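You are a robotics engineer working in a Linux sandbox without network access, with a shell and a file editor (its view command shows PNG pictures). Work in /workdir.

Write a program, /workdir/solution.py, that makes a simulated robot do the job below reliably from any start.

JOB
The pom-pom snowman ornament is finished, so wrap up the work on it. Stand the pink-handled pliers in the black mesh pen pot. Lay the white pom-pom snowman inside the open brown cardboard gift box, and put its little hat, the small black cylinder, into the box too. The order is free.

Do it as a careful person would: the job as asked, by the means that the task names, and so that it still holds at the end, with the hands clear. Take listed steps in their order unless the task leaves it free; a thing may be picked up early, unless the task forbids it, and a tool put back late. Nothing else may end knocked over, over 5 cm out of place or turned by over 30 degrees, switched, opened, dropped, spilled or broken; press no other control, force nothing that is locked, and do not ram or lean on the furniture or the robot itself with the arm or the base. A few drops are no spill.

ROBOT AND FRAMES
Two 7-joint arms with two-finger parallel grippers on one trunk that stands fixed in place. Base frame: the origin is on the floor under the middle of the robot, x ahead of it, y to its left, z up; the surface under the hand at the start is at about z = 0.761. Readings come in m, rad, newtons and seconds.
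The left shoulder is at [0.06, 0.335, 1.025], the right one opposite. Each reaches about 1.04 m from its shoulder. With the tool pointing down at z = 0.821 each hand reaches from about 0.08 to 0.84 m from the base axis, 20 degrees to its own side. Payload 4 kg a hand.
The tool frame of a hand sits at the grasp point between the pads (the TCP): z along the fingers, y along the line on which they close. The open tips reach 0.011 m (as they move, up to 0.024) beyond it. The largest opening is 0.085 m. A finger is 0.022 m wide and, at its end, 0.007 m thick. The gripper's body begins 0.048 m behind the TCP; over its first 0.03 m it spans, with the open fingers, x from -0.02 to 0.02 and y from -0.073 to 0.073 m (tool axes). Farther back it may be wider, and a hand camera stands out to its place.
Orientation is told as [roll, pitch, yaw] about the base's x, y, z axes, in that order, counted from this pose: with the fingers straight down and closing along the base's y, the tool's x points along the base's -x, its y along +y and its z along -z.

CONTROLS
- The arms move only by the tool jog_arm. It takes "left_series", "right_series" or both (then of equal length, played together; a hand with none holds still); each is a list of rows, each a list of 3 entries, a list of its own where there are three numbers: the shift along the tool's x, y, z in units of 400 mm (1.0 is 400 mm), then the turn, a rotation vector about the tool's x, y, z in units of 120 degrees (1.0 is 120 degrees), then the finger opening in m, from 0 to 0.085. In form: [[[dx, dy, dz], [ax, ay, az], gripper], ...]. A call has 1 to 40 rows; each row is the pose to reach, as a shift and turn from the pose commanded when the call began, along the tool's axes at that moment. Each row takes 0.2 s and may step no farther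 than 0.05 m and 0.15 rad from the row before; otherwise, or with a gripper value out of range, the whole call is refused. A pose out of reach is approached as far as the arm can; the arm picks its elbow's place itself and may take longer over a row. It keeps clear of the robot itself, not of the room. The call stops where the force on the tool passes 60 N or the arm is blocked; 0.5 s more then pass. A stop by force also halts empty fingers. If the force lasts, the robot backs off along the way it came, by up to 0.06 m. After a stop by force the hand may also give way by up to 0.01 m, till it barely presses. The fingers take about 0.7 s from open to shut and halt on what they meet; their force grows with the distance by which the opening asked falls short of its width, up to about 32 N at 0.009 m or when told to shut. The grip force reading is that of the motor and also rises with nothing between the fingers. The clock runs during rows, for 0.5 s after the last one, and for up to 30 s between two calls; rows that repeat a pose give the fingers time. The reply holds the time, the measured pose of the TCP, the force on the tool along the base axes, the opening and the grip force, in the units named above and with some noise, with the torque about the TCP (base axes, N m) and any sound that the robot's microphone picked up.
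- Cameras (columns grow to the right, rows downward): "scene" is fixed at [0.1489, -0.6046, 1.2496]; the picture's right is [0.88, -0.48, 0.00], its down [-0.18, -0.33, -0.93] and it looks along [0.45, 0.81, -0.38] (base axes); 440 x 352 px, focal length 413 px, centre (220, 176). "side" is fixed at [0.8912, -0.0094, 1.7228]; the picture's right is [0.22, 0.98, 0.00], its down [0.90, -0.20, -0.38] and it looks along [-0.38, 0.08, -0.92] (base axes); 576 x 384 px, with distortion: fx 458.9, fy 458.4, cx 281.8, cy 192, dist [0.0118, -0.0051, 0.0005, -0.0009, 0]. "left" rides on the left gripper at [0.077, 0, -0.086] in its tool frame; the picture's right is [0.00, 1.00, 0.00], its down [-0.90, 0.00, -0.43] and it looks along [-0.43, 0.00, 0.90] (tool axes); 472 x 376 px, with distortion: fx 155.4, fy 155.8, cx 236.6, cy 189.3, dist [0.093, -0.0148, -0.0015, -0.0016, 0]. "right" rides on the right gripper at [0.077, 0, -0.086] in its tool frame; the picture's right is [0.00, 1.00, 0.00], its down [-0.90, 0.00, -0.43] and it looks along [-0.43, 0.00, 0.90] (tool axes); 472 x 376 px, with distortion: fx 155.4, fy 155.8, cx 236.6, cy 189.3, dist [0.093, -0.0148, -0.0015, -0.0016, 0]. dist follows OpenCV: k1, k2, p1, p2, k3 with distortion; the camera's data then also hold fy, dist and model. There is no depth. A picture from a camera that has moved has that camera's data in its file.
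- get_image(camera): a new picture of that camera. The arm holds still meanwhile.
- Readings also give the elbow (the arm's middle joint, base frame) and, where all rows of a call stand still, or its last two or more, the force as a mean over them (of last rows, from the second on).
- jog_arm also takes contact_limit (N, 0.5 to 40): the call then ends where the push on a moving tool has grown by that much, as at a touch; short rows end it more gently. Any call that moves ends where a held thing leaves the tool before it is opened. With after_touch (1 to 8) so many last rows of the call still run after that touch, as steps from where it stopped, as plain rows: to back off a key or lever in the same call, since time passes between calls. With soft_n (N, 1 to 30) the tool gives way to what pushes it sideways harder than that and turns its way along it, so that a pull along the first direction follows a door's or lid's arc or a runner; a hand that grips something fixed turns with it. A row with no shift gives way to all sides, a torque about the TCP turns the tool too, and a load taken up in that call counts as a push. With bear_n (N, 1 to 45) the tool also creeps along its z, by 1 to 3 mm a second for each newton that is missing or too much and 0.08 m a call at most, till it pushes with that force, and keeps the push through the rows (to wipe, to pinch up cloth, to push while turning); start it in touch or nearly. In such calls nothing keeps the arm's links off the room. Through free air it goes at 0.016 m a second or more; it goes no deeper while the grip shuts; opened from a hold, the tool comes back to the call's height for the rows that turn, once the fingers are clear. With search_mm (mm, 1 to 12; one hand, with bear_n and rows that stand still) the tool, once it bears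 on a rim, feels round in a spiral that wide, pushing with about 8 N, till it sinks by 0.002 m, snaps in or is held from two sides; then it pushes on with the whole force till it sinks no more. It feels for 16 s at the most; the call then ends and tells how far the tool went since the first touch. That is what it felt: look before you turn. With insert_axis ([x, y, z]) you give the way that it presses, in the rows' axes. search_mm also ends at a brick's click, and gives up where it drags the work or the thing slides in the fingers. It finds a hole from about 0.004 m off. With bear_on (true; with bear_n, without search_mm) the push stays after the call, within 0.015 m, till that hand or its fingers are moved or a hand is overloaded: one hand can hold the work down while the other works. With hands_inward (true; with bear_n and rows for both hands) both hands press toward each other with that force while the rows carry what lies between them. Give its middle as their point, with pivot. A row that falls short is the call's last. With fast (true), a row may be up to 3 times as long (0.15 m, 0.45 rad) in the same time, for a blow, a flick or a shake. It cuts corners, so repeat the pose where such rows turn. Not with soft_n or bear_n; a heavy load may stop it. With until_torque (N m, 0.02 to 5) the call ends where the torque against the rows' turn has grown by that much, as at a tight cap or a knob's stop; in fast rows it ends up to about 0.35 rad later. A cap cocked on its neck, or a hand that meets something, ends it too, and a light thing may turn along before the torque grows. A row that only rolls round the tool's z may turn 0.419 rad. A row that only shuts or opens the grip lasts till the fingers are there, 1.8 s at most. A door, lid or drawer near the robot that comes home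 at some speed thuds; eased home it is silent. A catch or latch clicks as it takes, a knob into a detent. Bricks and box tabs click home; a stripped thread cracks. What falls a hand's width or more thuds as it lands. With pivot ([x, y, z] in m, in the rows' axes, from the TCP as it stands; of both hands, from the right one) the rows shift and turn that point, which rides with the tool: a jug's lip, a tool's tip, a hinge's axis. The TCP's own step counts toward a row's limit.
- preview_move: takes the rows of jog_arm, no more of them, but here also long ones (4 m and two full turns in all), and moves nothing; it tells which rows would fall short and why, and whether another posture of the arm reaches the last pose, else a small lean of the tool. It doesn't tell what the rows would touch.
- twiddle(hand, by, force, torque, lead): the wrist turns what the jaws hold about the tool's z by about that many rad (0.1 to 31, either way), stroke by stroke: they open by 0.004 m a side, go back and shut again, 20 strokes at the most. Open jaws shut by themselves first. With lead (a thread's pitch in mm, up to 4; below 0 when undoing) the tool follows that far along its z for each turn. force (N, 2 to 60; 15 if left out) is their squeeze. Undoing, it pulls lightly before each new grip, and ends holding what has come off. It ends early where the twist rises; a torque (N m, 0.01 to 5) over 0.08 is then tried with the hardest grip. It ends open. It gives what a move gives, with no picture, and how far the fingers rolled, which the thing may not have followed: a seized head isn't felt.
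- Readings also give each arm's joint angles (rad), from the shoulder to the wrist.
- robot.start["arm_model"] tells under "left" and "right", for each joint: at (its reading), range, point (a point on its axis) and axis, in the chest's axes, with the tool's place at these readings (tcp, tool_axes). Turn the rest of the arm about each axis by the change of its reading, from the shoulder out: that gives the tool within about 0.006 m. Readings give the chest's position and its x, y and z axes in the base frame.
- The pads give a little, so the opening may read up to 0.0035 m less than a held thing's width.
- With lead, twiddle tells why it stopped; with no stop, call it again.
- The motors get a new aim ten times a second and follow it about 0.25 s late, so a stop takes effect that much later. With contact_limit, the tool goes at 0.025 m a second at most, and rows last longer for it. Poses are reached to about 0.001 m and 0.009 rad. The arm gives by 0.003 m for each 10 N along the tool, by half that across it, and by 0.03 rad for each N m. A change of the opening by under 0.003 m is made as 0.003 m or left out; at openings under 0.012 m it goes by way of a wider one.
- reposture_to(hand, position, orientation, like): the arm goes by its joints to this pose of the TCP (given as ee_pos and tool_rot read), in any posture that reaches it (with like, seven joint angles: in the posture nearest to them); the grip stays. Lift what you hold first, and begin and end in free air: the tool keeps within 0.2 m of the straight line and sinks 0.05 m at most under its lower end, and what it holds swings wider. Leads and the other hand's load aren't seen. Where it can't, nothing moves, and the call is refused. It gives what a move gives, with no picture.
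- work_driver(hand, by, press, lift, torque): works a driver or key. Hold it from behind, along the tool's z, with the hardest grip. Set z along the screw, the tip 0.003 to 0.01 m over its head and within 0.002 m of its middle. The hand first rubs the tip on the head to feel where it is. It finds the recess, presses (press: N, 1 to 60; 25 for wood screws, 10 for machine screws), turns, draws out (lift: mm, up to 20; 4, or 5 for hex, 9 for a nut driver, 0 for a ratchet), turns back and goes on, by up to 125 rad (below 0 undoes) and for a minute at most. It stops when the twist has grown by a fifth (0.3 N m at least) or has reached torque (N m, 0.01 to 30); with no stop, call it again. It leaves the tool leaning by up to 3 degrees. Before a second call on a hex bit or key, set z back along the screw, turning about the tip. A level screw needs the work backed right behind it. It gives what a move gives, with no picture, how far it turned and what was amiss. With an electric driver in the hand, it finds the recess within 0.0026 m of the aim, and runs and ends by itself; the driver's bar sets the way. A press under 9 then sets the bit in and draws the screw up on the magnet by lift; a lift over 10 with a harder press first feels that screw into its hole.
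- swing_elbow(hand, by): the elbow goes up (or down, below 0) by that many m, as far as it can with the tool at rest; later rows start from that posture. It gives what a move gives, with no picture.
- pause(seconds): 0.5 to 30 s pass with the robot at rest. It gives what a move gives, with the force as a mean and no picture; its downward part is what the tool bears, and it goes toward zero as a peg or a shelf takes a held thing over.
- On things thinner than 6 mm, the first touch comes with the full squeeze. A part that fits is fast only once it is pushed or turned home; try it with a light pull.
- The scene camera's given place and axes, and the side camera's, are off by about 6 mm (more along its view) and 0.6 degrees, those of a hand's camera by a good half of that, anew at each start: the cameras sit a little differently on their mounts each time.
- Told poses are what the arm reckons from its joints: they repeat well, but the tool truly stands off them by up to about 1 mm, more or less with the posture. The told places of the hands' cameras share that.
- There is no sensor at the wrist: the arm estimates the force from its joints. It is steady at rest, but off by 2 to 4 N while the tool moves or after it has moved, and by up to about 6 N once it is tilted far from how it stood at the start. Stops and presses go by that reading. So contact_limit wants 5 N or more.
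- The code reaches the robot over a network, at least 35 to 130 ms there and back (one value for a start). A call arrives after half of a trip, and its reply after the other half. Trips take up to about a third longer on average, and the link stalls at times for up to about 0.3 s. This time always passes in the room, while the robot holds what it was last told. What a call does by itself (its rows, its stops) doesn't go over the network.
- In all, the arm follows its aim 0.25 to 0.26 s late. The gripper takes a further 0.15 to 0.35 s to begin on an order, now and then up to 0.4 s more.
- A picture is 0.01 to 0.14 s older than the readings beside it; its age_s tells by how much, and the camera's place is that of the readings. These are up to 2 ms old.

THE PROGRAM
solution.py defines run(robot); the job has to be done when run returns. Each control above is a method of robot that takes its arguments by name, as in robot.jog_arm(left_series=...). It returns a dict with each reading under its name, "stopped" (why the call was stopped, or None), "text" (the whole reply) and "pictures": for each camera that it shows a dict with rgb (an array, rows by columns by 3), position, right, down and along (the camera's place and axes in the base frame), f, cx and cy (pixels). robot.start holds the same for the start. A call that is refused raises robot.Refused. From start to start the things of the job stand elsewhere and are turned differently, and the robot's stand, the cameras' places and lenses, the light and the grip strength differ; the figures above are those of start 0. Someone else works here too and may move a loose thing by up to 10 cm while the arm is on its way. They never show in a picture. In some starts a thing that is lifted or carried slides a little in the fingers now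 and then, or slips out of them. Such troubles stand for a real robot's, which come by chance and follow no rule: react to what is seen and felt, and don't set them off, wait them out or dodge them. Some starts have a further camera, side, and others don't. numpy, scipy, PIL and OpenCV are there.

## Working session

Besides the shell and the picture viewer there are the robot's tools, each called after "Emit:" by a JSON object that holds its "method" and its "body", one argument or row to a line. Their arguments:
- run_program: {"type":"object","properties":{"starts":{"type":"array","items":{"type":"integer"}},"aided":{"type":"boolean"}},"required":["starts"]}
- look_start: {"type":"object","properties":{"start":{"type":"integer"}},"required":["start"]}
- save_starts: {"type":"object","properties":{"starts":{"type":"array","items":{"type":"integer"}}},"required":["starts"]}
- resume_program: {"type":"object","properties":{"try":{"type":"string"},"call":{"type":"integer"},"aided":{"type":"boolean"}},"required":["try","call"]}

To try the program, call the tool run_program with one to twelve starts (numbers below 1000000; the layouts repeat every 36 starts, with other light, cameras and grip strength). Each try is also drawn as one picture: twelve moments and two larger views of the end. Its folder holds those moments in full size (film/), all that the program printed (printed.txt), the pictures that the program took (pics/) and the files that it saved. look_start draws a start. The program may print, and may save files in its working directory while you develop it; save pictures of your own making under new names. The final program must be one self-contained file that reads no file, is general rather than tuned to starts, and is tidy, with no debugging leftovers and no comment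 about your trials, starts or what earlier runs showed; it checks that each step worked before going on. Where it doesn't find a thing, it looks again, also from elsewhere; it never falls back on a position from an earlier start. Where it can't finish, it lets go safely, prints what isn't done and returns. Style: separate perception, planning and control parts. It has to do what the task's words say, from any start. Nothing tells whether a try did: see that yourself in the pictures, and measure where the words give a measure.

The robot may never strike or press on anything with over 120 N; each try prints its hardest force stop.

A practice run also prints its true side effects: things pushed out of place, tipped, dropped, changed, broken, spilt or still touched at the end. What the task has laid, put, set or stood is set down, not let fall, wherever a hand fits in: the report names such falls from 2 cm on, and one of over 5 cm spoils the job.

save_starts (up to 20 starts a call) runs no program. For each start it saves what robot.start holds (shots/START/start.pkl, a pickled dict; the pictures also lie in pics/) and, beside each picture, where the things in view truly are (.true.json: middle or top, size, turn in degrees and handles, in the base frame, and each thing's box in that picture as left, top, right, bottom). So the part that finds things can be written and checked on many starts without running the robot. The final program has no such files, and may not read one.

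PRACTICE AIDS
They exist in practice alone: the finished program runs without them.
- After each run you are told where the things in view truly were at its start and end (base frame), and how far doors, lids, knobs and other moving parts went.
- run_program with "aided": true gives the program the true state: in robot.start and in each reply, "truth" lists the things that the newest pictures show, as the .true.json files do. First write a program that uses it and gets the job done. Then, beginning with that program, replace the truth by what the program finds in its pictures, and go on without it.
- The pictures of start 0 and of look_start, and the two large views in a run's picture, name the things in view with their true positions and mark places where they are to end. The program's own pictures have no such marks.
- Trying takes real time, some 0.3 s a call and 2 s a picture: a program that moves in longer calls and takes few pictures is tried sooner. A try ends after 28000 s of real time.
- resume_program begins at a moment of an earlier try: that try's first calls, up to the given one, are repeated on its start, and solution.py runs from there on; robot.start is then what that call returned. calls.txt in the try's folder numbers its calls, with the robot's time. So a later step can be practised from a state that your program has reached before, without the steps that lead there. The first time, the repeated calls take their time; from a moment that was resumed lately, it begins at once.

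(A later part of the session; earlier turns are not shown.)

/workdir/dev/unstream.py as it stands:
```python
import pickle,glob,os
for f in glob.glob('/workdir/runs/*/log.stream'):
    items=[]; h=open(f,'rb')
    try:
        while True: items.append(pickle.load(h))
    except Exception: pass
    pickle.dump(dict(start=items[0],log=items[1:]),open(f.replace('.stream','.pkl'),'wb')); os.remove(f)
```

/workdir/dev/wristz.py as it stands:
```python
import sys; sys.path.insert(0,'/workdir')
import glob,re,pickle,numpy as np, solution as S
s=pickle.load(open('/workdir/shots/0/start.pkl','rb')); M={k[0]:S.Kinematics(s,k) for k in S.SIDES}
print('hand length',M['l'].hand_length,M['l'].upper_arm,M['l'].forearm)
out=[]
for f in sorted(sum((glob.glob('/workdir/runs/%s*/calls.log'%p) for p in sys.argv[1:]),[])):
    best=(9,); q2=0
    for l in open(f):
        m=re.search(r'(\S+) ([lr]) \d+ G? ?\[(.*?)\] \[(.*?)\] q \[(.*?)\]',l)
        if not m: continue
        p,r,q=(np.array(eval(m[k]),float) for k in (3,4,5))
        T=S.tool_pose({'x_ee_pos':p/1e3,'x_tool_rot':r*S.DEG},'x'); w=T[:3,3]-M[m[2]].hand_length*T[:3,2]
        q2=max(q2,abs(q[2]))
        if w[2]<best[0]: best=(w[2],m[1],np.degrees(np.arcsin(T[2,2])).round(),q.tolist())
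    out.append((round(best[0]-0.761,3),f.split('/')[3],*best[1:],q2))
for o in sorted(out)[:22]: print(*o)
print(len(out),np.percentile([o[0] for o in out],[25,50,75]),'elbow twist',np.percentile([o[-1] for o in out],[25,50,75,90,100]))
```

Emit:
{"method": "run_program", "body": {
  "starts": [131,153,165,168,169,170,171,172,173,174,175,177],
  "aided": true
}}

```text
start 131: the program ran to its end; ended at 202 s after 132 calls; force stops 0; side effects: none; picture: runs/021_start131/film.png
truly, at the start (base frame, m): cutting pliers middle [0.279, 0.403, 0.766], turned 94.0 degrees; pen pot middle [0.609, 0.599, 0.81], turned 82.0 degrees; pom-pom snowman middle [0.485, 0.222, 0.784]; gift box top [0.517, 0.333, 0.765], turned 175.0 degrees; toy hat crown middle [0.405, 0.307, 0.772], turned 45.0 degrees; gift box middle [0.518, 0.333, 0.796], turned 175.0 degrees; pom-pom maker middle [0.419, 0.65, 0.771], turned -15.0 degrees; grey second winding arch middle [0.413, 0.637, 0.769], turned to 0.0 degrees (shut 0.0, open 120.0); pipe cleaner middle [0.429, 0.555, 0.763]; grey first winding arch middle [0.424, 0.662, 0.769], turned to -0.0 degrees (shut 0.0, open 120.0); glue gun middle [0.506, 0.142, 0.81], turned 48.0 degrees; ribbon spool middle [0.364, 0.55, 0.767], turned -24.0 degrees; pom-pom maker middle [0.442, 0.697, 0.771], turned -70.0 degrees; glue gun trigger middle [0.497, 0.131, 0.791], turned to -0.0 degrees (shut 0.0, open 16.0); brown second winding arch middle [0.426, 0.693, 0.769], turned to -0.0 degrees (shut 0.0, open 120.0); checked ribbon middle [0.357, 0.547, 0.766], its own corners [[0.348, 0.573, 0.763], [0.325, 0.495, 0.761], [0.326, 0.495, 0.77], [0.348, 0.573, 0.772]], 36% lying open
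truly, at the end (base frame, m): cutting pliers middle [0.599, 0.583, 0.841], turned 25.0 degrees; pen pot middle [0.609, 0.599, 0.81], turned 82.0 degrees; pom-pom snowman middle [0.523, 0.335, 0.79]; gift box top [0.518, 0.333, 0.765], turned 175.0 degrees; toy hat crown middle [0.503, 0.313, 0.777], turned 127.0 degrees; gift box middle [0.518, 0.333, 0.796], turned 175.0 degrees; pliers handle middle [0.59, 0.603, 0.839], turned to -0.0 degrees (shut 0.0, open 38.0); pipe cleaner middle [0.429, 0.555, 0.763]; pipe cleaner middle [0.476, 0.45, 0.763]; grey second winding arch middle [0.413, 0.637, 0.769], turned to 0.0 degrees (shut 0.0, open 120.0); pom-pom maker middle [0.419, 0.65, 0.771], turned -15.0 degrees; grey first winding arch middle [0.424, 0.662, 0.769], turned to -0.0 degrees (shut 0.0, open 120.0); brown first winding arch middle [0.458, 0.7, 0.769], turned to 0.0 degrees (shut 0.0, open 120.0); pom-pom maker middle [0.442, 0.697, 0.771], turned -70.0 degrees; ribbon spool middle [0.364, 0.55, 0.767], turned -24.0 degrees; brown second winding arch middle [0.426, 0.693, 0.769], turned to -0.0 degrees (shut 0.0, open 120.0)
truly, parts that move: grey second winding arch turns from 0 (shut) to 120 (open) degrees: 0 at the start, 0 to 0 on the way, 0 at the end; grey first winding arch turns from 0 (shut) to 120 (open) degrees: -0 at the start, -0 to -0 on the way, -0 at the end; glue gun trigger turns from 0 (shut) to 16 (open) degrees: -0 at the start, -0 to -0 on the way, -0 at the end; brown second winding arch turns from 0 (shut) to 120 (open) degrees: -0 at the start, -0 to -0 on the way, -0 at the end; brown first winding arch turns from 0 (shut) to 120 (open) degrees: 0 at the start, 0 to 0 on the way, 0 at the end; wire stand turns from 0 (shut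) to 100 (open) degrees: -0 at the start, -0 to -0 on the way, -0 at the end; pliers handle turns from 0 (shut) to 38 (open) degrees: -0 at the start, -0 to -0 on the way, -0 at the end; heat switch slides from 0 (shut) to 5 (open) mm: -0 at the start, -0 to -0 on the way, -0 at the end
Setback with the hat: the fingers did not close on the hat.
Done: the hat into the box.
Done: the snowman into the box.
Done: the pliers into the pot.
t 202 looks 44 cpu 62 mem 241

start 153: the program ran to its end; ended at 234 s after 138 calls; force stops 0; side effects: none; picture: runs/021_start153/film.png
truly, at the start (base frame, m): cutting pliers middle [0.567, 0.106, 0.766], turned 130.0 degrees; pen pot middle [0.868, 0.011, 0.81], turned 138.0 degrees; pom-pom snowman middle [0.536, -0.151, 0.784]; gift box top [0.684, -0.117, 0.765], turned -42.0 degrees; toy hat crown middle [0.346, -0.026, 0.772], turned -63.0 degrees; gift box middle [0.684, -0.117, 0.796], turned -42.0 degrees; glue gun middle [0.494, -0.223, 0.81], turned 3.0 degrees; glue gun trigger middle [0.479, -0.223, 0.791], turned to -0.0 degrees (shut 0.0, open 16.0); wire stand middle [0.529, -0.221, 0.767], turned to -0.0 degrees (shut 0.0, open 100.0); pliers handle middle [0.582, 0.121, 0.766], turned to -0.0 degrees (shut 0.0, open 38.0); drip tile middle [0.572, -0.23, 0.763], turned -87.0 degrees; checked ribbon middle [0.674, 0.17, 0.766], its own corners [[0.687, 0.194, 0.763], [0.615, 0.156, 0.761], [0.616, 0.155, 0.77], [0.687, 0.194, 0.772]], 36% lying open; ribbon spool middle [0.682, 0.167, 0.767], turned -69.0 degrees
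truly, at the end (base frame, m): cutting pliers middle [0.863, 0.006, 0.844], turned -89.0 degrees; pen pot middle [0.868, 0.011, 0.81], turned 138.0 degrees; pom-pom snowman middle [0.679, -0.118, 0.789]; gift box top [0.684, -0.117, 0.765], turned -42.0 degrees; toy hat crown middle [0.708, -0.107, 0.776], turned -33.0 degrees; gift box middle [0.684, -0.117, 0.796], turned -42.0 degrees; yarn ball middle [0.808, -0.212, 0.806], turned -115.0 degrees; yarn end middle [0.786, -0.152, 0.776]; pliers handle middle [0.875, 0.028, 0.84], turned to 4.5 degrees (shut 0.0, open 38.0); pipe cleaner middle [0.691, 0.017, 0.763]; drip tile middle [0.572, -0.23, 0.763], turned -87.0 degrees; pipe cleaner middle [0.731, 0.124, 0.763]; wire stand middle [0.529, -0.221, 0.767], turned to -0.0 degrees (shut 0.0, open 100.0); glue gun middle [0.494, -0.223, 0.81], turned 3.0 degrees; glue gun trigger middle [0.479, -0.223, 0.791], turned to -0.0 degrees (shut 0.0, open 16.0); ribbon spool middle [0.682, 0.167, 0.767], turned -69.0 degrees
truly, parts that move: glue gun trigger turns from 0 (shut) to 16 (open) degrees: -0 at the start, -0 to -0 on the way, -0 at the end; wire stand turns from 0 (shut) to 100 (open) degrees: -0 at the start, -0 to -0 on the way, -0 at the end; pliers handle turns from 0 (shut) to 38 (open) degrees: -0 at the start, -0 to 4.9 on the way, 4.5 at the end; grey second winding arch turns from 0 (shut) to 120 (open) degrees: 0 at the start, 0 to 0 on the way, 0 at the end; grey first winding arch turns from 0 (shut) to 120 (open) degrees: -0 at the start, -0 to -0 on the way, -0 at the end; brown second winding arch turns from 0 (shut) to 120 (open) degrees: -0 at the start, -0 to -0 on the way, -0 at the end; heat switch slides from 0 (shut) to 5 (open) mm: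 -0 at the start, -0 to -0 on the way, -0 at the end; brown first winding arch turns from 0 (shut) to 120 (open) degrees: 0 at the start, 0 to 0 on the way, 0 at the end
Setback with the hat: the cameras show the hat out of place.
Done: the hat into the box.
Done: the snowman into the box.
Done: the pliers into the pot.
t 234 looks 46 cpu 101 mem 253

start 165: the program ran to its end; ended at 153 s after 110 calls; force stops 0; side effects: none; picture: runs/021_start165/film.png
truly, at the start (base frame, m): cutting pliers middle [0.448, 0.572, 0.766], turned -12.0 degrees; pen pot middle [0.708, 0.763, 0.81], turned -12.0 degrees; pom-pom snowman middle [0.535, 0.372, 0.784]; gift box top [0.734, 0.336, 0.765], turned -59.0 degrees; toy hat crown middle [0.45, 0.352, 0.772], turned -150.0 degrees; gift box middle [0.734, 0.336, 0.796], turned -59.0 degrees; glue gun middle [0.556, 0.292, 0.81], turned 48.0 degrees; drip tile middle [0.617, 0.342, 0.763], turned -42.0 degrees; pliers handle middle [0.445, 0.551, 0.766], turned to -0.0 degrees (shut 0.0, open 38.0)
truly, at the end (base frame, m): cutting pliers middle [0.729, 0.764, 0.842], turned -144.0 degrees; pen pot middle [0.708, 0.763, 0.81], turned -12.0 degrees; pom-pom snowman middle [0.739, 0.332, 0.79]; toy hat crown middle [0.768, 0.329, 0.776], turned -147.0 degrees; gift box middle [0.734, 0.336, 0.796], turned -59.0 degrees; pliers handle middle [0.717, 0.782, 0.84], turned to 0.2 degrees (shut 0.0, open 38.0); pipe cleaner middle [0.479, 0.705, 0.763]; pipe cleaner middle [0.526, 0.6, 0.763]; pom-pom maker middle [0.469, 0.8, 0.771], turned -15.0 degrees; grey second winding arch middle [0.464, 0.787, 0.769], turned to 0.0 degrees (shut 0.0, open 120.0); grey first winding arch middle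 [0.474, 0.812, 0.769], turned to -0.0 degrees (shut 0.0, open 120.0); brown first winding arch middle [0.508, 0.85, 0.769], turned to 0.0 degrees (shut 0.0, open 120.0); yarn end middle [0.714, 0.548, 0.776]; pom-pom maker middle [0.492, 0.847, 0.771], turned -70.0 degrees; brown second winding arch middle [0.476, 0.843, 0.769], turned to -0.0 degrees (shut 0.0, open 120.0); ribbon spool middle [0.414, 0.7, 0.767], turned -24.0 degrees
truly, parts that move: pliers handle turns from 0 (shut) to 38 (open) degrees: -0 at the start, -0 to 0.2 on the way, 0.2 at the end; grey second winding arch turns from 0 (shut) to 120 (open) degrees: 0 at the start, 0 to 0 on the way, 0 at the end; heat switch slides from 0 (shut) to 5 (open) mm: -0 at the start, -0 to -0 on the way, -0 at the end; wire stand turns from 0 (shut) to 100 (open) degrees: -0 at the start, -0 to -0 on the way, -0 at the end; glue gun trigger turns from 0 (shut) to 16 (open) degrees: -0 at the start, -0 to -0 on the way, -0 at the end; grey first winding arch turns from 0 (shut) to 120 (open) degrees: -0 at the start, -0 to -0 on the way, -0 at the end; brown second winding arch turns from 0 (shut) to 120 (open) degrees: -0 at the start, -0 to -0 on the way, -0 at the end; brown first winding arch turns from 0 (shut) to 120 (open) degrees: 0 at the start, 0 to 0 on the way, 0 at the end
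Done: the hat into the box.
Done: the snowman into the box.
Done: the pliers into the pot.
t 153 looks 37 cpu 48 mem 229

start 168: the program ran to its end; ended at 189 s after 116 calls; force stops 0; side effects: none; picture: runs/021_start168/film.png
truly, at the start (base frame, m): cutting pliers middle [0.464, -0.049, 0.766], turned -52.0 degrees; pen pot middle [0.749, 0.217, 0.81], turned 129.0 degrees; pom-pom snowman middle [0.585, -0.178, 0.784]; gift box top [0.64, -0.06, 0.765], turned 0.0 degrees; toy hat crown middle [0.363, 0.105, 0.772], turned -22.0 degrees; gift box middle [0.64, -0.06, 0.796], turned 0.0 degrees; pliers handle middle [0.447, -0.063, 0.766], turned to -0.0 degrees (shut 0.0, open 38.0); glue gun middle [0.606, -0.258, 0.81], turned 48.0 degrees; drip tile middle [0.667, -0.208, 0.763], turned -42.0 degrees; checked ribbon middle [0.457, 0.147, 0.766], its own corners [[0.448, 0.173, 0.763], [0.425, 0.095, 0.761], [0.426, 0.095, 0.77], [0.448, 0.173, 0.772]], 36% lying open; ribbon spool middle [0.464, 0.15, 0.767], turned -24.0 degrees; pipe cleaner middle [0.576, 0.05, 0.763]
truly, at the end (base frame, m): cutting pliers middle [0.77, 0.221, 0.843], turned -141.0 degrees; pen pot middle [0.749, 0.217, 0.81], turned 129.0 degrees; pom-pom snowman middle [0.631, -0.057, 0.79]; gift box top [0.64, -0.06, 0.765], turned 0.0 degrees; toy hat crown middle [0.654, -0.087, 0.776], turned 69.0 degrees; gift box middle [0.64, -0.06, 0.796], turned 0.0 degrees; pliers handle middle [0.756, 0.238, 0.842], turned to 0.0 degrees (shut 0.0, open 38.0); pipe cleaner middle [0.576, 0.05, 0.763]; pipe cleaner middle [0.529, 0.155, 0.763]; yarn end middle [0.763, -0.002, 0.776]; grey second winding arch middle [0.513, 0.237, 0.769], turned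 to 0.0 degrees (shut 0.0, open 120.0); pom-pom maker middle [0.519, 0.25, 0.771], turned -15.0 degrees; grey first winding arch middle [0.524, 0.262, 0.769], turned to -0.0 degrees (shut 0.0, open 120.0); brown first winding arch middle [0.558, 0.3, 0.769], turned to 0.0 degrees (shut 0.0, open 120.0); pom-pom maker middle [0.542, 0.297, 0.771], turned -70.0 degrees; brown second winding arch middle [0.526, 0.293, 0.769], turned to -0.0 degrees (shut 0.0, open 120.0)
truly, parts that move: pliers handle turns from 0 (shut) to 38 (open) degrees: -0 at the start, -0 to -0 on the way, 0 at the end; grey second winding arch turns from 0 (shut) to 120 (open) degrees: 0 at the start, 0 to 0 on the way, 0 at the end; grey first winding arch turns from 0 (shut) to 120 (open) degrees: -0 at the start, -0 to -0 on the way, -0 at the end; brown second winding arch turns from 0 (shut) to 120 (open) degrees: -0 at the start, -0 to -0 on the way, -0 at the end; brown first winding arch turns from 0 (shut) to 120 (open) degrees: 0 at the start, 0 to 0 on the way, 0 at the end; wire stand turns from 0 (shut) to 100 (open) degrees: -0 at the start, -0 to -0 on the way, -0 at the end; heat switch slides from 0 (shut) to 5 (open) mm: -0 at the start, -0 to -0 on the way, -0 at the end; glue gun trigger turns from 0 (shut) to 16 (open) degrees: -0 at the start, -0 to -0 on the way, -0 at the end
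Done: the hat into the box.
Done: the snowman into the box.
Done: the pliers into the pot.
t 189 looks 38 cpu 57 mem 224

start 169: the program ran to its end; ended at 200 s after 129 calls; force stops 0; side effects: none; picture: runs/021_start169/film.png
truly, at the start (base frame, m): cutting pliers middle [0.558, -0.048, 0.766], turned 50.0 degrees; pen pot middle [0.994, 0.01, 0.81], turned -95.0 degrees; pom-pom snowman middle [0.642, -0.186, 0.784]; gift box top [0.691, -0.072, 0.768], turned 143.0 degrees; toy hat crown middle [0.624, 0.072, 0.772], turned 106.0 degrees; gift box middle [0.69, -0.071, 0.799], turned 143.0 degrees; glue gun middle [0.6, -0.258, 0.81], turned 3.0 degrees; glue gun trigger middle [0.585, -0.259, 0.791], turned to -0.0 degrees (shut 0.0, open 16.0)
truly, at the end (base frame, m): cutting pliers middle [0.983, 0.003, 0.835], turned -32.0 degrees; pen pot middle [0.994, 0.01, 0.81], turned -95.0 degrees; pom-pom snowman middle [0.694, -0.08, 0.796]; toy hat crown middle [0.685, -0.047, 0.778], turned 73.0 degrees; gift box middle [0.685, -0.074, 0.799], turned 148.0 degrees; pliers handle middle [0.993, 0.022, 0.833], turned to -0.0 degrees (shut 0.0, open 38.0); pipe cleaner middle [0.837, 0.089, 0.763]; grey second winding arch middle [0.884, 0.158, 0.769], turned to 0.0 degrees (shut 0.0, open 120.0); pom-pom maker middle [0.897, 0.163, 0.771], turned -60.0 degrees; pipe cleaner middle [0.797, -0.018, 0.763]; grey first winding arch middle [0.909, 0.168, 0.769], turned to -0.0 degrees (shut 0.0, open 120.0); ribbon spool middle [0.788, 0.131, 0.767], turned -69.0 degrees; brown first winding arch middle [0.96, 0.171, 0.769], turned to 0.0 degrees (shut 0.0, open 120.0); pom-pom maker middle [0.946, 0.18, 0.771], turned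 -115.0 degrees; brown second winding arch middle [0.933, 0.189, 0.769], turned to -0.0 degrees (shut 0.0, open 120.0); checked ribbon middle [0.78, 0.134, 0.766], its own corners [[0.793, 0.159, 0.763], [0.721, 0.12, 0.761], [0.722, 0.12, 0.77], [0.793, 0.159, 0.772]], 36% lying open
truly, parts that move: glue gun trigger turns from 0 (shut) to 16 (open) degrees: -0 at the start, -0 to -0 on the way, -0 at the end; pliers handle turns from 0 (shut) to 38 (open) degrees: -0 at the start, -0 to -0 on the way, -0 at the end; grey second winding arch turns from 0 (shut) to 120 (open) degrees: 0 at the start, 0 to 0 on the way, 0 at the end; grey first winding arch turns from 0 (shut) to 120 (open) degrees: -0 at the start, -0 to -0 on the way, -0 at the end; heat switch slides from 0 (shut) to 5 (open) mm: -0 at the start, -0 to -0 on the way, -0 at the end; wire stand turns from 0 (shut) to 100 (open) degrees: -0 at the start, -0 to -0 on the way, -0 at the end; brown first winding arch turns from 0 (shut) to 120 (open) degrees: 0 at the start, 0 to 0 on the way, 0 at the end; brown second winding arch turns from 0 (shut) to 120 (open) degrees: -0 at the start, -0 to -0 on the way, -0 at the end
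Setback with the pliers: the left hand did not get through (stopped in row 5 (left hand): the held thing left the tool; the commanded pose is now the measured one).
Done: the hat into the box.
Done: the snowman into the box.
Done: the pliers into the pot.
t 199 looks 43 cpu 68 mem 236

start 170: the program ran to its end; ended at 169 s after 113 calls; force stops 0; side effects: none; picture: runs/021_start170/film.png
truly, at the start (base frame, m): cutting pliers middle [0.53, -0.031, 0.766], turned -62.0 degrees; pen pot middle [0.856, 0.147, 0.81], turned -169.0 degrees; pom-pom snowman middle [0.685, -0.178, 0.784]; gift box top [0.74, -0.06, 0.765], turned 0.0 degrees; toy hat crown middle [0.642, -0.078, 0.775], turned -152.0 degrees; gift box middle [0.74, -0.06, 0.796], turned 0.0 degrees; checked ribbon middle [0.557, 0.147, 0.766], its own corners [[0.548, 0.173, 0.763], [0.525, 0.095, 0.761], [0.526, 0.095, 0.77], [0.548, 0.173, 0.772]], 36% lying open; ribbon spool middle [0.564, 0.15, 0.767], turned -24.0 degrees; pliers handle middle [0.512, -0.043, 0.766], turned to -0.0 degrees (shut 0.0, open 38.0); grey second winding arch middle [0.613, 0.237, 0.769], turned to 0.0 degrees (shut 0.0, open 120.0); pom-pom maker middle [0.619, 0.25, 0.771], turned -15.0 degrees; grey first winding arch middle [0.624, 0.262, 0.769], turned to -0.0 degrees (shut 0.0, open 120.0); pipe cleaner middle [0.629, 0.155, 0.763]; brown second winding arch middle [0.626, 0.293, 0.769], turned to -0.0 degrees (shut 0.0, open 120.0); glue gun middle [0.706, -0.258, 0.81], turned 48.0 degrees; pom-pom maker middle [0.642, 0.297, 0.771], turned -70.0 degrees
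truly, at the end (base frame, m): cutting pliers middle [0.862, 0.136, 0.834], turned 177.0 degrees; pen pot middle [0.856, 0.147, 0.81], turned -169.0 degrees; pom-pom snowman middle [0.726, -0.062, 0.796]; gift box top [0.74, -0.06, 0.765], turned 0.0 degrees; toy hat crown middle [0.754, -0.04, 0.776], turned -63.0 degrees; gift box middle [0.74, -0.06, 0.796], turned 0.0 degrees; pliers handle middle [0.863, 0.158, 0.833], turned to 0.0 degrees (shut 0.0, open 38.0); pipe cleaner middle [0.629, 0.155, 0.763]; pipe cleaner middle [0.676, 0.05, 0.763]; pom-pom maker middle [0.619, 0.25, 0.771], turned -15.0 degrees; grey second winding arch middle [0.613, 0.237, 0.769], turned to 0.0 degrees (shut 0.0, open 120.0); grey first winding arch middle [0.624, 0.262, 0.769], turned to -0.0 degrees (shut 0.0, open 120.0); brown first winding arch middle [0.658, 0.3, 0.769], turned to 0.0 degrees (shut 0.0, open 120.0); pom-pom maker middle [0.642, 0.297, 0.771], turned -70.0 degrees; brown second winding arch middle [0.626, 0.293, 0.769], turned to -0.0 degrees (shut 0.0, open 120.0); ribbon spool middle [0.564, 0.15, 0.767], turned -24.0 degrees
truly, parts that move: pliers handle turns from 0 (shut) to 38 (open) degrees: -0 at the start, -0 to -0 on the way, 0 at the end; grey second winding arch turns from 0 (shut) to 120 (open) degrees: 0 at the start, 0 to 0 on the way, 0 at the end; grey first winding arch turns from 0 (shut) to 120 (open) degrees: -0 at the start, -0 to -0 on the way, -0 at the end; brown second winding arch turns from 0 (shut) to 120 (open) degrees: -0 at the start, -0 to -0 on the way, -0 at the end; brown first winding arch turns from 0 (shut) to 120 (open) degrees: 0 at the start, 0 to 0 on the way, 0 at the end; wire stand turns from 0 (shut) to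 100 (open) degrees: -0 at the start, -0 to -0 on the way, -0 at the end; glue gun trigger turns from 0 (shut) to 16 (open) degrees: -0 at the start, -0 to -0 on the way, -0 at the end; heat switch slides from 0 (shut) to 5 (open) mm: -0 at the start, -0 to -0 on the way, -0 at the end
Done: the hat into the box.
Done: the snowman into the box.
Done: the pliers into the pot.
t 169 looks 38 cpu 51 mem 223

start 171: the program ran to its end; ended at 181 s after 118 calls; force stops 0; side effects: none; picture: runs/021_start171/film.png
truly, at the start (base frame, m): cutting pliers middle [0.454, 0.566, 0.766], turned 179.0 degrees; pen pot middle [0.748, 0.723, 0.81], turned 6.0 degrees; pom-pom snowman middle [0.585, 0.372, 0.784]; gift box top [0.64, 0.49, 0.765], turned 0.0 degrees; toy hat crown middle [0.472, 0.212, 0.772], turned -32.0 degrees; gift box middle [0.64, 0.49, 0.796], turned 0.0 degrees; pliers handle middle [0.453, 0.588, 0.766], turned to -0.0 degrees (shut 0.0, open 38.0); pipe cleaner middle [0.576, 0.6, 0.763]; checked ribbon middle [0.457, 0.697, 0.766], its own corners [[0.448, 0.723, 0.763], [0.425, 0.645, 0.761], [0.426, 0.645, 0.77], [0.448, 0.723, 0.772]], 36% lying open; ribbon spool middle [0.464, 0.7, 0.767], turned -24.0 degrees; glue gun trigger middle [0.597, 0.281, 0.791], turned to -0.0 degrees (shut 0.0, open 16.0); glue gun middle [0.606, 0.292, 0.81], turned 48.0 degrees
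truly, at the end (base frame, m): cutting pliers middle [0.767, 0.724, 0.842], turned -148.0 degrees; pen pot middle [0.748, 0.723, 0.81], turned 6.0 degrees; pom-pom snowman middle [0.636, 0.494, 0.789]; gift box top [0.64, 0.49, 0.765], turned 0.0 degrees; toy hat crown middle [0.627, 0.468, 0.776], turned 58.0 degrees; gift box middle [0.64, 0.49, 0.796], turned 0.0 degrees; pliers handle middle [0.755, 0.742, 0.841], turned to 0.0 degrees (shut 0.0, open 38.0); pipe cleaner middle [0.576, 0.6, 0.763]; pipe cleaner middle [0.529, 0.705, 0.763]; yarn end middle [0.763, 0.548, 0.776]; grey second winding arch middle [0.513, 0.787, 0.769], turned to 0.0 degrees (shut 0.0, open 120.0); pom-pom maker middle [0.519, 0.8, 0.771], turned -15.0 degrees; grey first winding arch middle [0.524, 0.812, 0.769], turned to -0.0 degrees (shut 0.0, open 120.0); ribbon spool middle [0.464, 0.7, 0.767], turned -24.0 degrees; yarn ball middle [0.821, 0.521, 0.806], turned -70.0 degrees; brown first winding arch middle [0.558, 0.85, 0.769], turned to 0.0 degrees (shut 0.0, open 120.0)
truly, parts that move: pliers handle turns from 0 (shut) to 38 (open) degrees: -0 at the start, -0 to -0 on the way, 0 at the end; glue gun trigger turns from 0 (shut) to 16 (open) degrees: -0 at the start, -0 to -0 on the way, -0 at the end; grey second winding arch turns from 0 (shut) to 120 (open) degrees: 0 at the start, 0 to 0 on the way, 0 at the end; grey first winding arch turns from 0 (shut) to 120 (open) degrees: -0 at the start, -0 to -0 on the way, -0 at the end; brown second winding arch turns from 0 (shut) to 120 (open) degrees: -0 at the start, -0 to -0 on the way, -0 at the end; wire stand turns from 0 (shut) to 100 (open) degrees: -0 at the start, -0 to -0 on the way, -0 at the end; heat switch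 slides from 0 (shut) to 5 (open) mm: -0 at the start, -0 to -0 on the way, -0 at the end; brown first winding arch turns from 0 (shut) to 120 (open) degrees: 0 at the start, 0 to 0 on the way, 0 at the end
Setback with the hat: the cameras show the hat out of place.
Done: the hat into the box.
Done: the snowman into the box.
Done: the pliers into the pot.
t 180 looks 41 cpu 58 mem 239

start 172: the program ran to its end; ended at 163 s after 113 calls; force stops 0; side effects: none; picture: runs/021_start172/film.png
truly, at the start (base frame, m): cutting pliers middle [0.572, 0.138, 0.766], turned 78.0 degrees; pen pot middle [0.887, 0.058, 0.81], turned -54.0 degrees; pom-pom snowman middle [0.571, -0.115, 0.784]; gift box top [0.715, -0.087, 0.765], turned 143.0 degrees; toy hat crown middle [0.359, -0.018, 0.772], turned -137.0 degrees; gift box middle [0.715, -0.087, 0.796], turned 143.0 degrees; glue gun middle [0.529, -0.187, 0.81], turned 3.0 degrees; glue gun trigger middle [0.514, -0.188, 0.791], turned to -0.0 degrees (shut 0.0, open 16.0); drip tile middle [0.607, -0.195, 0.763], turned -87.0 degrees; pliers handle middle [0.593, 0.135, 0.766], turned to -0.0 degrees (shut 0.0, open 38.0)
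truly, at the end (base frame, m): cutting pliers middle [0.876, 0.056, 0.834], turned -32.0 degrees; pen pot middle [0.887, 0.058, 0.81], turned -54.0 degrees; pom-pom snowman middle [0.713, -0.092, 0.789]; toy hat crown middle [0.738, -0.079, 0.776], turned -125.0 degrees; gift box middle [0.715, -0.087, 0.796], turned 143.0 degrees; pliers handle middle [0.89, 0.073, 0.833], turned to -0.0 degrees (shut 0.0, open 38.0); pipe cleaner middle [0.766, 0.16, 0.763]; pipe cleaner middle [0.726, 0.053, 0.763]; ribbon spool middle [0.717, 0.202, 0.767], turned -69.0 degrees; grey second winding arch middle [0.814, 0.229, 0.769], turned to 0.0 degrees (shut 0.0, open 120.0); checked ribbon middle [0.71, 0.205, 0.766], its own corners [[0.722, 0.23, 0.763], [0.651, 0.191, 0.761], [0.651, 0.191, 0.77], [0.722, 0.23, 0.772]], 36% lying open; pom-pom maker middle [0.826, 0.234, 0.771], turned -60.0 degrees; grey first winding arch middle [0.839, 0.239, 0.769], turned to -0.0 degrees (shut 0.0, open 120.0); pom-pom maker middle [0.876, 0.251, 0.771], turned -115.0 degrees; brown first winding arch middle [0.889, 0.242, 0.769], turned to 0.0 degrees (shut 0.0, open 120.0); brown second winding arch middle [0.862, 0.26, 0.769], turned to -0.0 degrees (shut 0.0, open 120.0)
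truly, parts that move: glue gun trigger turns from 0 (shut) to 16 (open) degrees: -0 at the start, -0 to -0 on the way, -0 at the end; pliers handle turns from 0 (shut) to 38 (open) degrees: -0 at the start, -0 to -0 on the way, -0 at the end; grey second winding arch turns from 0 (shut) to 120 (open) degrees: 0 at the start, 0 to 0 on the way, 0 at the end; grey first winding arch turns from 0 (shut) to 120 (open) degrees: -0 at the start, -0 to -0 on the way, -0 at the end; brown second winding arch turns from 0 (shut) to 120 (open) degrees: -0 at the start, -0 to -0 on the way, -0 at the end; wire stand turns from 0 (shut) to 100 (open) degrees: -0 at the start, -0 to -0 on the way, -0 at the end; heat switch slides from 0 (shut) to 5 (open) mm: -0 at the start, -0 to -0 on the way, -0 at the end; brown first winding arch turns from 0 (shut) to 120 (open) degrees: 0 at the start, 0 to 0 on the way, 0 at the end
Done: the hat into the box.
Done: the snowman into the box.
Done: the pliers into the pot.
t 163 looks 38 cpu 53 mem 226

start 173: the program ran to its end; ended at 184 s after 114 calls; force stops 0; side effects: none; picture: runs/021_start173/film.png
truly, at the start (base frame, m): cutting pliers middle [0.3, 0.348, 0.766], turned 91.0 degrees; pen pot middle [0.682, 0.562, 0.81], turned -100.0 degrees; pom-pom snowman middle [0.485, 0.222, 0.784]; gift box top [0.54, 0.34, 0.765], turned 0.0 degrees; toy hat crown middle [0.428, 0.307, 0.772], turned 54.0 degrees; gift box middle [0.54, 0.34, 0.796], turned 0.0 degrees; glue gun middle [0.506, 0.142, 0.81], turned 48.0 degrees; glue gun trigger middle [0.497, 0.131, 0.791], turned to -0.0 degrees (shut 0.0, open 16.0); wire stand middle [0.53, 0.168, 0.767], turned to -0.0 degrees (shut 0.0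, open 100.0); ribbon spool middle [0.364, 0.55, 0.767], turned -24.0 degrees; pliers handle middle [0.322, 0.35, 0.766], turned to -0.0 degrees (shut 0.0, open 38.0); checked ribbon middle [0.357, 0.547, 0.766], its own corners [[0.348, 0.573, 0.763], [0.325, 0.495, 0.761], [0.326, 0.495, 0.77], [0.348, 0.573, 0.772]], 36% lying open; pipe cleaner middle [0.476, 0.45, 0.763]; pipe cleaner middle [0.429, 0.555, 0.763]; drip tile middle [0.567, 0.192, 0.763], turned -42.0 degrees
truly, at the end (base frame, m): cutting pliers middle [0.701, 0.557, 0.842], turned -157.0 degrees; pen pot middle [0.682, 0.562, 0.81], turned -100.0 degrees; pom-pom snowman middle [0.547, 0.348, 0.789]; gift box top [0.54, 0.34, 0.765], turned 0.0 degrees; toy hat crown middle [0.527, 0.319, 0.776], turned -86.0 degrees; gift box middle [0.54, 0.34, 0.796], turned 0.0 degrees; pliers handle middle [0.694, 0.578, 0.84], turned to 0.0 degrees (shut 0.0, open 38.0); yarn end middle [0.664, 0.398, 0.776]; pipe cleaner middle [0.476, 0.45, 0.763]; pipe cleaner middle [0.429, 0.555, 0.763]; yarn ball middle [0.721, 0.371, 0.806], turned -70.0 degrees; grey second winding arch middle [0.413, 0.637, 0.769], turned to 0.0 degrees (shut 0.0, open 120.0); pom-pom maker middle [0.419, 0.65, 0.771], turned -15.0 degrees; grey first winding arch middle [0.424, 0.662, 0.769], turned to -0.0 degrees (shut 0.0, open 120.0); brown first winding arch middle [0.458, 0.7, 0.769], turned to 0.0 degrees (shut 0.0, open 120.0); pom-pom maker middle [0.442, 0.697, 0.771], turned -70.0 degrees
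truly, parts that move: glue gun trigger turns from 0 (shut) to 16 (open) degrees: -0 at the start, -0 to -0 on the way, -0 at the end; wire stand turns from 0 (shut) to 100 (open) degrees: -0 at the start, -0 to -0 on the way, -0 at the end; pliers handle turns from 0 (shut) to 38 (open) degrees: -0 at the start, -0 to -0 on the way, 0 at the end; grey second winding arch turns from 0 (shut) to 120 (open) degrees: 0 at the start, 0 to 0 on the way, 0 at the end; grey first winding arch turns from 0 (shut) to 120 (open) degrees: -0 at the start, -0 to -0 on the way, -0 at the end; brown first winding arch turns from 0 (shut) to 120 (open) degrees: 0 at the start, 0 to 0 on the way, 0 at the end; heat switch slides from 0 (shut) to 5 (open) mm: -0 at the start, -0 to -0 on the way, -0 at the end
Done: the hat into the box.
Done: the snowman into the box.
Done: the pliers into the pot.
t 183 looks 38 cpu 56 mem 231

start 174: the program ran to its end; ended at 165 s after 113 calls; force stops 0; side effects: none; picture: runs/021_start174/film.png
truly, at the start (base frame, m): cutting pliers middle [0.72, 0.172, 0.766], turned -108.0 degrees; pen pot middle [0.833, 0.177, 0.81], turned -12.0 degrees; pom-pom snowman middle [0.635, -0.128, 0.784]; gift box top [0.69, -0.01, 0.765], turned 0.0 degrees; toy hat crown middle [0.483, -0.094, 0.772], turned -4.0 degrees; gift box middle [0.69, -0.01, 0.796], turned 0.0 degrees; checked ribbon middle [0.507, 0.197, 0.766], its own corners [[0.498, 0.223, 0.763], [0.475, 0.145, 0.761], [0.476, 0.145, 0.77], [0.498, 0.223, 0.772]], 36% lying open; ribbon spool middle [0.514, 0.2, 0.767], turned -24.0 degrees; pipe cleaner middle [0.579, 0.205, 0.763]; grey second winding arch middle [0.563, 0.287, 0.769], turned to 0.0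 degrees (shut 0.0, open 120.0); pom-pom maker middle [0.569, 0.3, 0.771], turned -15.0 degrees; grey first winding arch middle [0.574, 0.312, 0.769], turned to -0.0 degrees (shut 0.0, open 120.0); glue gun middle [0.656, -0.208, 0.81], turned 48.0 degrees; pipe cleaner middle [0.626, 0.1, 0.763]; brown second winding arch middle [0.576, 0.343, 0.769], turned to -0.0 degrees (shut 0.0, open 120.0); glue gun trigger middle [0.646, -0.219, 0.791], turned to -0.0 degrees (shut 0.0, open 16.0)
truly, at the end (base frame, m): cutting pliers middle [0.846, 0.162, 0.842], turned 155.0 degrees; pen pot middle [0.833, 0.177, 0.81], turned -12.0 degrees; pom-pom snowman middle [0.694, -0.011, 0.789]; gift box top [0.69, -0.01, 0.765], turned 0.0 degrees; toy hat crown middle [0.704, 0.014, 0.776], turned -98.0 degrees; gift box middle [0.69, -0.01, 0.796], turned 0.0 degrees; pliers handle middle [0.854, 0.183, 0.841], turned to 0.5 degrees (shut 0.0, open 38.0); pipe cleaner middle [0.626, 0.1, 0.763]; pipe cleaner middle [0.579, 0.205, 0.763]; yarn end middle [0.813, 0.048, 0.776]; brown first winding arch middle [0.608, 0.35, 0.769], turned to 0.0 degrees (shut 0.0, open 120.0); pom-pom maker middle [0.569, 0.3, 0.771], turned -15.0 degrees; grey second winding arch middle [0.563, 0.287, 0.769], turned to 0.0 degrees (shut 0.0, open 120.0); grey first winding arch middle [0.574, 0.312, 0.769], turned to -0.0 degrees (shut 0.0, open 120.0); pom-pom maker middle [0.592, 0.347, 0.771], turned -70.0 degrees; yarn ball middle [0.871, 0.021, 0.806], turned -70.0 degrees
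truly, parts that move: grey second winding arch turns from 0 (shut) to 120 (open) degrees: 0 at the start, 0 to 0 on the way, 0 at the end; grey first winding arch turns from 0 (shut) to 120 (open) degrees: -0 at the start, -0 to -0 on the way, -0 at the end; brown second winding arch turns from 0 (shut) to 120 (open) degrees: -0 at the start, -0 to -0 on the way, -0 at the end; glue gun trigger turns from 0 (shut) to 16 (open) degrees: -0 at the start, -0 to -0 on the way, -0 at the end; brown first winding arch turns from 0 (shut) to 120 (open) degrees: 0 at the start, 0 to 0 on the way, 0 at the end; pliers handle turns from 0 (shut) to 38 (open) degrees: -0 at the start, -0 to 0.5 on the way, 0.5 at the end; wire stand turns from 0 (shut) to 100 (open) degrees: -0 at the start, -0 to -0 on the way, -0 at the end; heat switch slides from 0 (shut) to 5 (open) mm: -0 at the start, -0 to -0 on the way, -0 at the end
Done: the hat into the box.
Done: the snowman into the box.
Done: the pliers into the pot.
t 165 looks 38 cpu 51 mem 225

start 175: the program ran to its end; ended at 186 s after 114 calls; force stops 0; side effects: none; picture: runs/021_start175/film.png
truly, at the start (base frame, m): cutting pliers middle [0.477, -0.008, 0.766], turned 39.0 degrees; pen pot middle [0.921, -0.06, 0.81], turned -136.0 degrees; pom-pom snowman middle [0.571, -0.186, 0.784]; gift box top [0.676, -0.14, 0.765], turned -24.0 degrees; toy hat crown middle [0.586, -0.029, 0.772], turned -142.0 degrees; gift box middle [0.676, -0.14, 0.796], turned -24.0 degrees; pliers handle middle [0.492, -0.024, 0.766], turned to -0.0 degrees (shut 0.0, open 38.0); checked ribbon middle [0.71, 0.135, 0.766], its own corners [[0.722, 0.159, 0.763], [0.651, 0.12, 0.761], [0.651, 0.12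, 0.77], [0.722, 0.159, 0.772]], 36% lying open; ribbon spool middle [0.717, 0.132, 0.767], turned -69.0 degrees; glue gun middle [0.529, -0.258, 0.81], turned 3.0 degrees; glue gun trigger middle [0.514, -0.258, 0.791], turned to -0.0 degrees (shut 0.0, open 16.0)
truly, at the end (base frame, m): cutting pliers middle [0.933, -0.077, 0.843], turned 159.0 degrees; pen pot middle [0.921, -0.06, 0.81], turned -136.0 degrees; pom-pom snowman middle [0.68, -0.14, 0.79]; gift box top [0.676, -0.14, 0.765], turned -24.0 degrees; toy hat crown middle [0.67, -0.11, 0.776], turned 33.0 degrees; gift box middle [0.676, -0.14, 0.796], turned -24.0 degrees; pliers handle middle [0.943, -0.058, 0.841], turned to 0.0 degrees (shut 0.0, open 38.0); pipe cleaner middle [0.726, -0.018, 0.763]; pipe cleaner middle [0.766, 0.089, 0.763]; grey second winding arch middle [0.814, 0.159, 0.769], turned to 0.0 degrees (shut 0.0, open 120.0); yarn end middle [0.821, -0.187, 0.776]; pom-pom maker middle [0.826, 0.164, 0.771], turned -60.0 degrees; grey first winding arch middle [0.839, 0.168, 0.769], turned to -0.0 degrees (shut 0.0, open 120.0); ribbon spool middle [0.717, 0.132, 0.767], turned -69.0 degrees; brown first winding arch middle [0.889, 0.171, 0.769], turned to 0.0 degrees (shut 0.0, open 120.0); checked ribbon middle [0.71, 0.135, 0.766], its own corners [[0.722, 0.159, 0.763], [0.651, 0.12, 0.761], [0.651, 0.12, 0.77], [0.722, 0.159, 0.772]], 36% lying open
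truly, parts that move: pliers handle turns from 0 (shut) to 38 (open) degrees: -0 at the start, -0 to -0 on the way, 0 at the end; glue gun trigger turns from 0 (shut) to 16 (open) degrees: -0 at the start, -0 to -0 on the way, -0 at the end; grey second winding arch turns from 0 (shut) to 120 (open) degrees: 0 at the start, 0 to 0 on the way, 0 at the end; grey first winding arch turns from 0 (shut) to 120 (open) degrees: -0 at the start, -0 to -0 on the way, -0 at the end; brown second winding arch turns from 0 (shut) to 120 (open) degrees: -0 at the start, -0 to -0 on the way, -0 at the end; wire stand turns from 0 (shut) to 100 (open) degrees: -0 at the start, -0 to -0 on the way, -0 at the end; heat switch slides from 0 (shut) to 5 (open) mm: -0 at the start, -0 to -0 on the way, -0 at the end; brown first winding arch turns from 0 (shut) to 120 (open) degrees: 0 at the start, 0 to 0 on the way, 0 at the end
Done: the hat into the box.
Done: the snowman into the box.
Done: the pliers into the pot.
t 186 looks 38 cpu 58 mem 224

start 177: the program ran to its end; ended at 247 s after 162 calls; force stops 0; side effects: none; picture: runs/021_start177/film.png
truly, at the start (base frame, m): cutting pliers middle [0.852, -0.051, 0.769], turned 42.0 degrees; pen pot middle [0.993, -0.129, 0.81], turned -11.0 degrees; pom-pom snowman middle [0.606, -0.221, 0.784]; gift box top [0.728, -0.177, 0.765], turned -45.0 degrees; toy hat crown middle [0.509, -0.218, 0.772], turned 179.0 degrees; gift box middle [0.728, -0.177, 0.796], turned -45.0 degrees; glue gun middle [0.564, -0.293, 0.81], turned 3.0 degrees; drip tile middle [0.643, -0.301, 0.763], turned -87.0 degrees
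truly, at the end (base frame, m): cutting pliers middle [1.011, -0.134, 0.842], turned -167.0 degrees; pen pot middle [0.993, -0.128, 0.81], turned -11.0 degrees; pom-pom snowman middle [0.722, -0.175, 0.789]; gift box top [0.73, -0.176, 0.765], turned -45.0 degrees; toy hat crown middle [0.742, -0.149, 0.776], turned -143.0 degrees; gift box middle [0.73, -0.176, 0.796], turned -45.0 degrees; pliers handle middle [1.006, -0.113, 0.84], turned to -0.0 degrees (shut 0.0, open 38.0); yarn end middle [0.857, -0.223, 0.776]; yarn ball middle [0.878, -0.283, 0.806], turned -115.0 degrees; pipe cleaner middle [0.761, -0.054, 0.763]; pipe cleaner middle [0.802, 0.054, 0.763]; grey second winding arch middle [0.849, 0.123, 0.769], turned to 0.0 degrees (shut 0.0, open 120.0); pom-pom maker middle [0.862, 0.128, 0.771], turned -60.0 degrees; grey first winding arch middle [0.874, 0.133, 0.769], turned to -0.0 degrees (shut 0.0, open 120.0); ribbon spool middle [0.753, 0.096, 0.767], turned -69.0 degrees; brown first winding arch middle [0.925, 0.136, 0.769], turned to 0.0 degrees (shut 0.0, open 120.0)
truly, parts that move: grey second winding arch turns from 0 (shut) to 120 (open) degrees: 0 at the start, 0 to 0 on the way, 0 at the end; grey first winding arch turns from 0 (shut) to 120 (open) degrees: -0 at the start, -0 to -0 on the way, -0 at the end; pliers handle turns from 0 (shut) to 38 (open) degrees: 0 at the start, 0 to 0.4 on the way, -0 at the end; heat switch slides from 0 (shut) to 5 (open) mm: -0 at the start, -0 to -0 on the way, -0 at the end; wire stand turns from 0 (shut) to 100 (open) degrees: -0 at the start, -0 to -0 on the way, -0 at the end; glue gun trigger turns from 0 (shut) to 16 (open) degrees: -0 at the start, -0 to -0 on the way, -0 at the end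; brown first winding arch turns from 0 (shut) to 120 (open) degrees: 0 at the start, 0 to 0 on the way, 0 at the end
Setback with the pliers: the right hand did not get through (stopped in row 5 (right hand): the held thing left the tool; the commanded pose is now the measured one).
Setback with the pliers: it lay badly and had to be moved first.
Setback with the pliers: the cameras show the pot out of place.
Done: the hat into the box.
Done: the snowman into the box.
Done: the pliers into the pot.
t 246 looks 53 cpu 82 mem 257
```

```bash
cd /workdir && python dev/brief.py 021; python dev/wristz.py 021
```

```text
== 021_start131 hat 0.00-0.86 s0 sno 0.34-0.55 s11 pli 0.51-0.64 s0 | 
== 021_start153 hat 0.64-0.89 s0 sno 0.63-0.72 s8 pli 0.75-0.80 s0 | 
    look 8 UNCONFIRMED hat sight 1.00 agree 0.22 shift 52
    look 42 search pliers 3 views NOT FOUND true [863,6,844]
    look 43 search pliers 6 views NOT FOUND true [863,6,844]
    look 44 search pliers 9 views NOT FOUND true [863,6,844]
== 021_start165 hat 0.39-0.88 s0 sno 0.45-0.51 s0 pli 0.75-0.78 s6 | 
== 021_start168 hat 0.00-0.86 s0 sno 0.13-0.56 s0 pli 0.79-0.80 s0 | 
== 021_start169 hat 0.68-0.89 s0 sno 0.46-0.61 s9 pli 0.71-0.75 s0 | 
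    look 10 UNCONFIRMED pliers sight 0.82 agree 0.54 shift 14
    look 16 UNCONFIRMED pliers sight 0.60 agree 0.82 shift 16
    152 pick/rise l 7  [543,-83,856] [0,0,48] F [2,2,0] w 0.0365 0.0 stopped in row 5 (left hand): the held thing left the tool; the commanded pose is now the measured one 
== 021_start170 hat 0.71-0.90 s0 sno 0.54-0.59 s8 pli 0.72-0.82 s5 | 
== 021_start171 hat 0.34-0.86 s0 sno 0.56-0.62 s11 pli 0.80-0.82 s0 | 
    look 6 UNCONFIRMED hat sight 1.00 agree 0.00 shift 38
== 021_start172 hat 0.41-0.89 s0 sno 0.51-0.56 s0 pli 0.75-0.77 s0 | 
== 021_start173 hat 0.70-0.89 s0 sno 0.40-0.60 s10 pli 0.53-0.71 s6 | 
== 021_start174 hat 0.52-0.85 s0 sno 0.55-0.61 s0 pli 0.76-0.78 s0 | 
== 021_start175 hat 0.41-0.76 s0 sno 0.10-0.70 s10 pli 0.77-0.81 s0 | 
== 021_start177 hat 0.60-0.89 s9 sno 0.48-0.57 s0 pli 0.63-0.81 s5 | 
    search pliers 12 views ([812,-100,766],'tilt',0,'agree 0.64','') true [852,-51,769]
    149 pick/rise r 7  [834,-76,858] [0,21,-137] F [0,2,1] w 0.0356 0.1 stopped in row 5 (right hand): the held thing left the tool; the commanded pose is now the measured one 
    search pliers 3 views ([810,-104,766],'tilt',0,'agree 0.59','') true [849,-53,769]
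    look 44 UNCONFIRMED pot sight 0.52 agree 0.76 shift 14
    look 44 search pot 3 views NOT FOUND true [993,-129,810]
    look 45 search pot 6 views NOT FOUND true [993,-129,810]
hand length 0.30950014798198044 0.42074986706251966 0.3144448026878187
0.103 021_start174 place 3.0 [-0.1, 1.3, -0.2, 1.6, 0.4, -1.3, 0.1] 0.8
0.152 021_start169 place/let_go -6.0 [0.2, 1.5, -0.4, 0.7, 0.1, -0.5, 0.3] 0.9
0.153 021_start168 place -6.0 [0.7, 1.2, 0.1, 1.3, 0.1, -0.9, -0.1] 0.7
0.153 021_start172 place -6.0 [0.2, 1.2, -0.2, 1.4, 0.1, -0.9, 0.2] 0.7
0.154 021_start175 place -6.0 [0.2, 1.4, -0.6, 1.0, 0.3, -0.6, 0.4] 0.8
0.164 021_start170 place/let_go -8.0 [0.5, 1.1, 0.5, 1.6, -0.1, -1.0, -0.4] 0.7
0.177 021_start177 place -10.0 [0.1, 1.3, -0.3, 1.0, 0.0, -0.5, 0.3] 1.2
0.182 021_start153 place/let_go -12.0 [0.4, 1.1, -0.0, 1.4, -0.1, -0.7, 0.1] 0.8
0.185 021_start165 place -11.0 [-0.6, 1.0, 0.0, 1.7, 0.1, -1.0, -0.1] 0.9
0.187 021_start171 place -13.0 [-0.7, 1.1, -0.2, 1.7, -0.0, -0.9, 0.2] 0.8
0.276 021_start173 place -29.0 [-0.7, 0.8, -0.5, 2.1, -0.2, -0.8, 0.5] 0.5
0.294 021_start131 pick -62.0 [0.6, 0.6, 0.2, 2.5, 0.8, 0.4, 0.3] 0.5
12 [0.153  0.1705 0.1855] elbow twist [0.7   0.8   0.825 0.9   1.2  ]
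```

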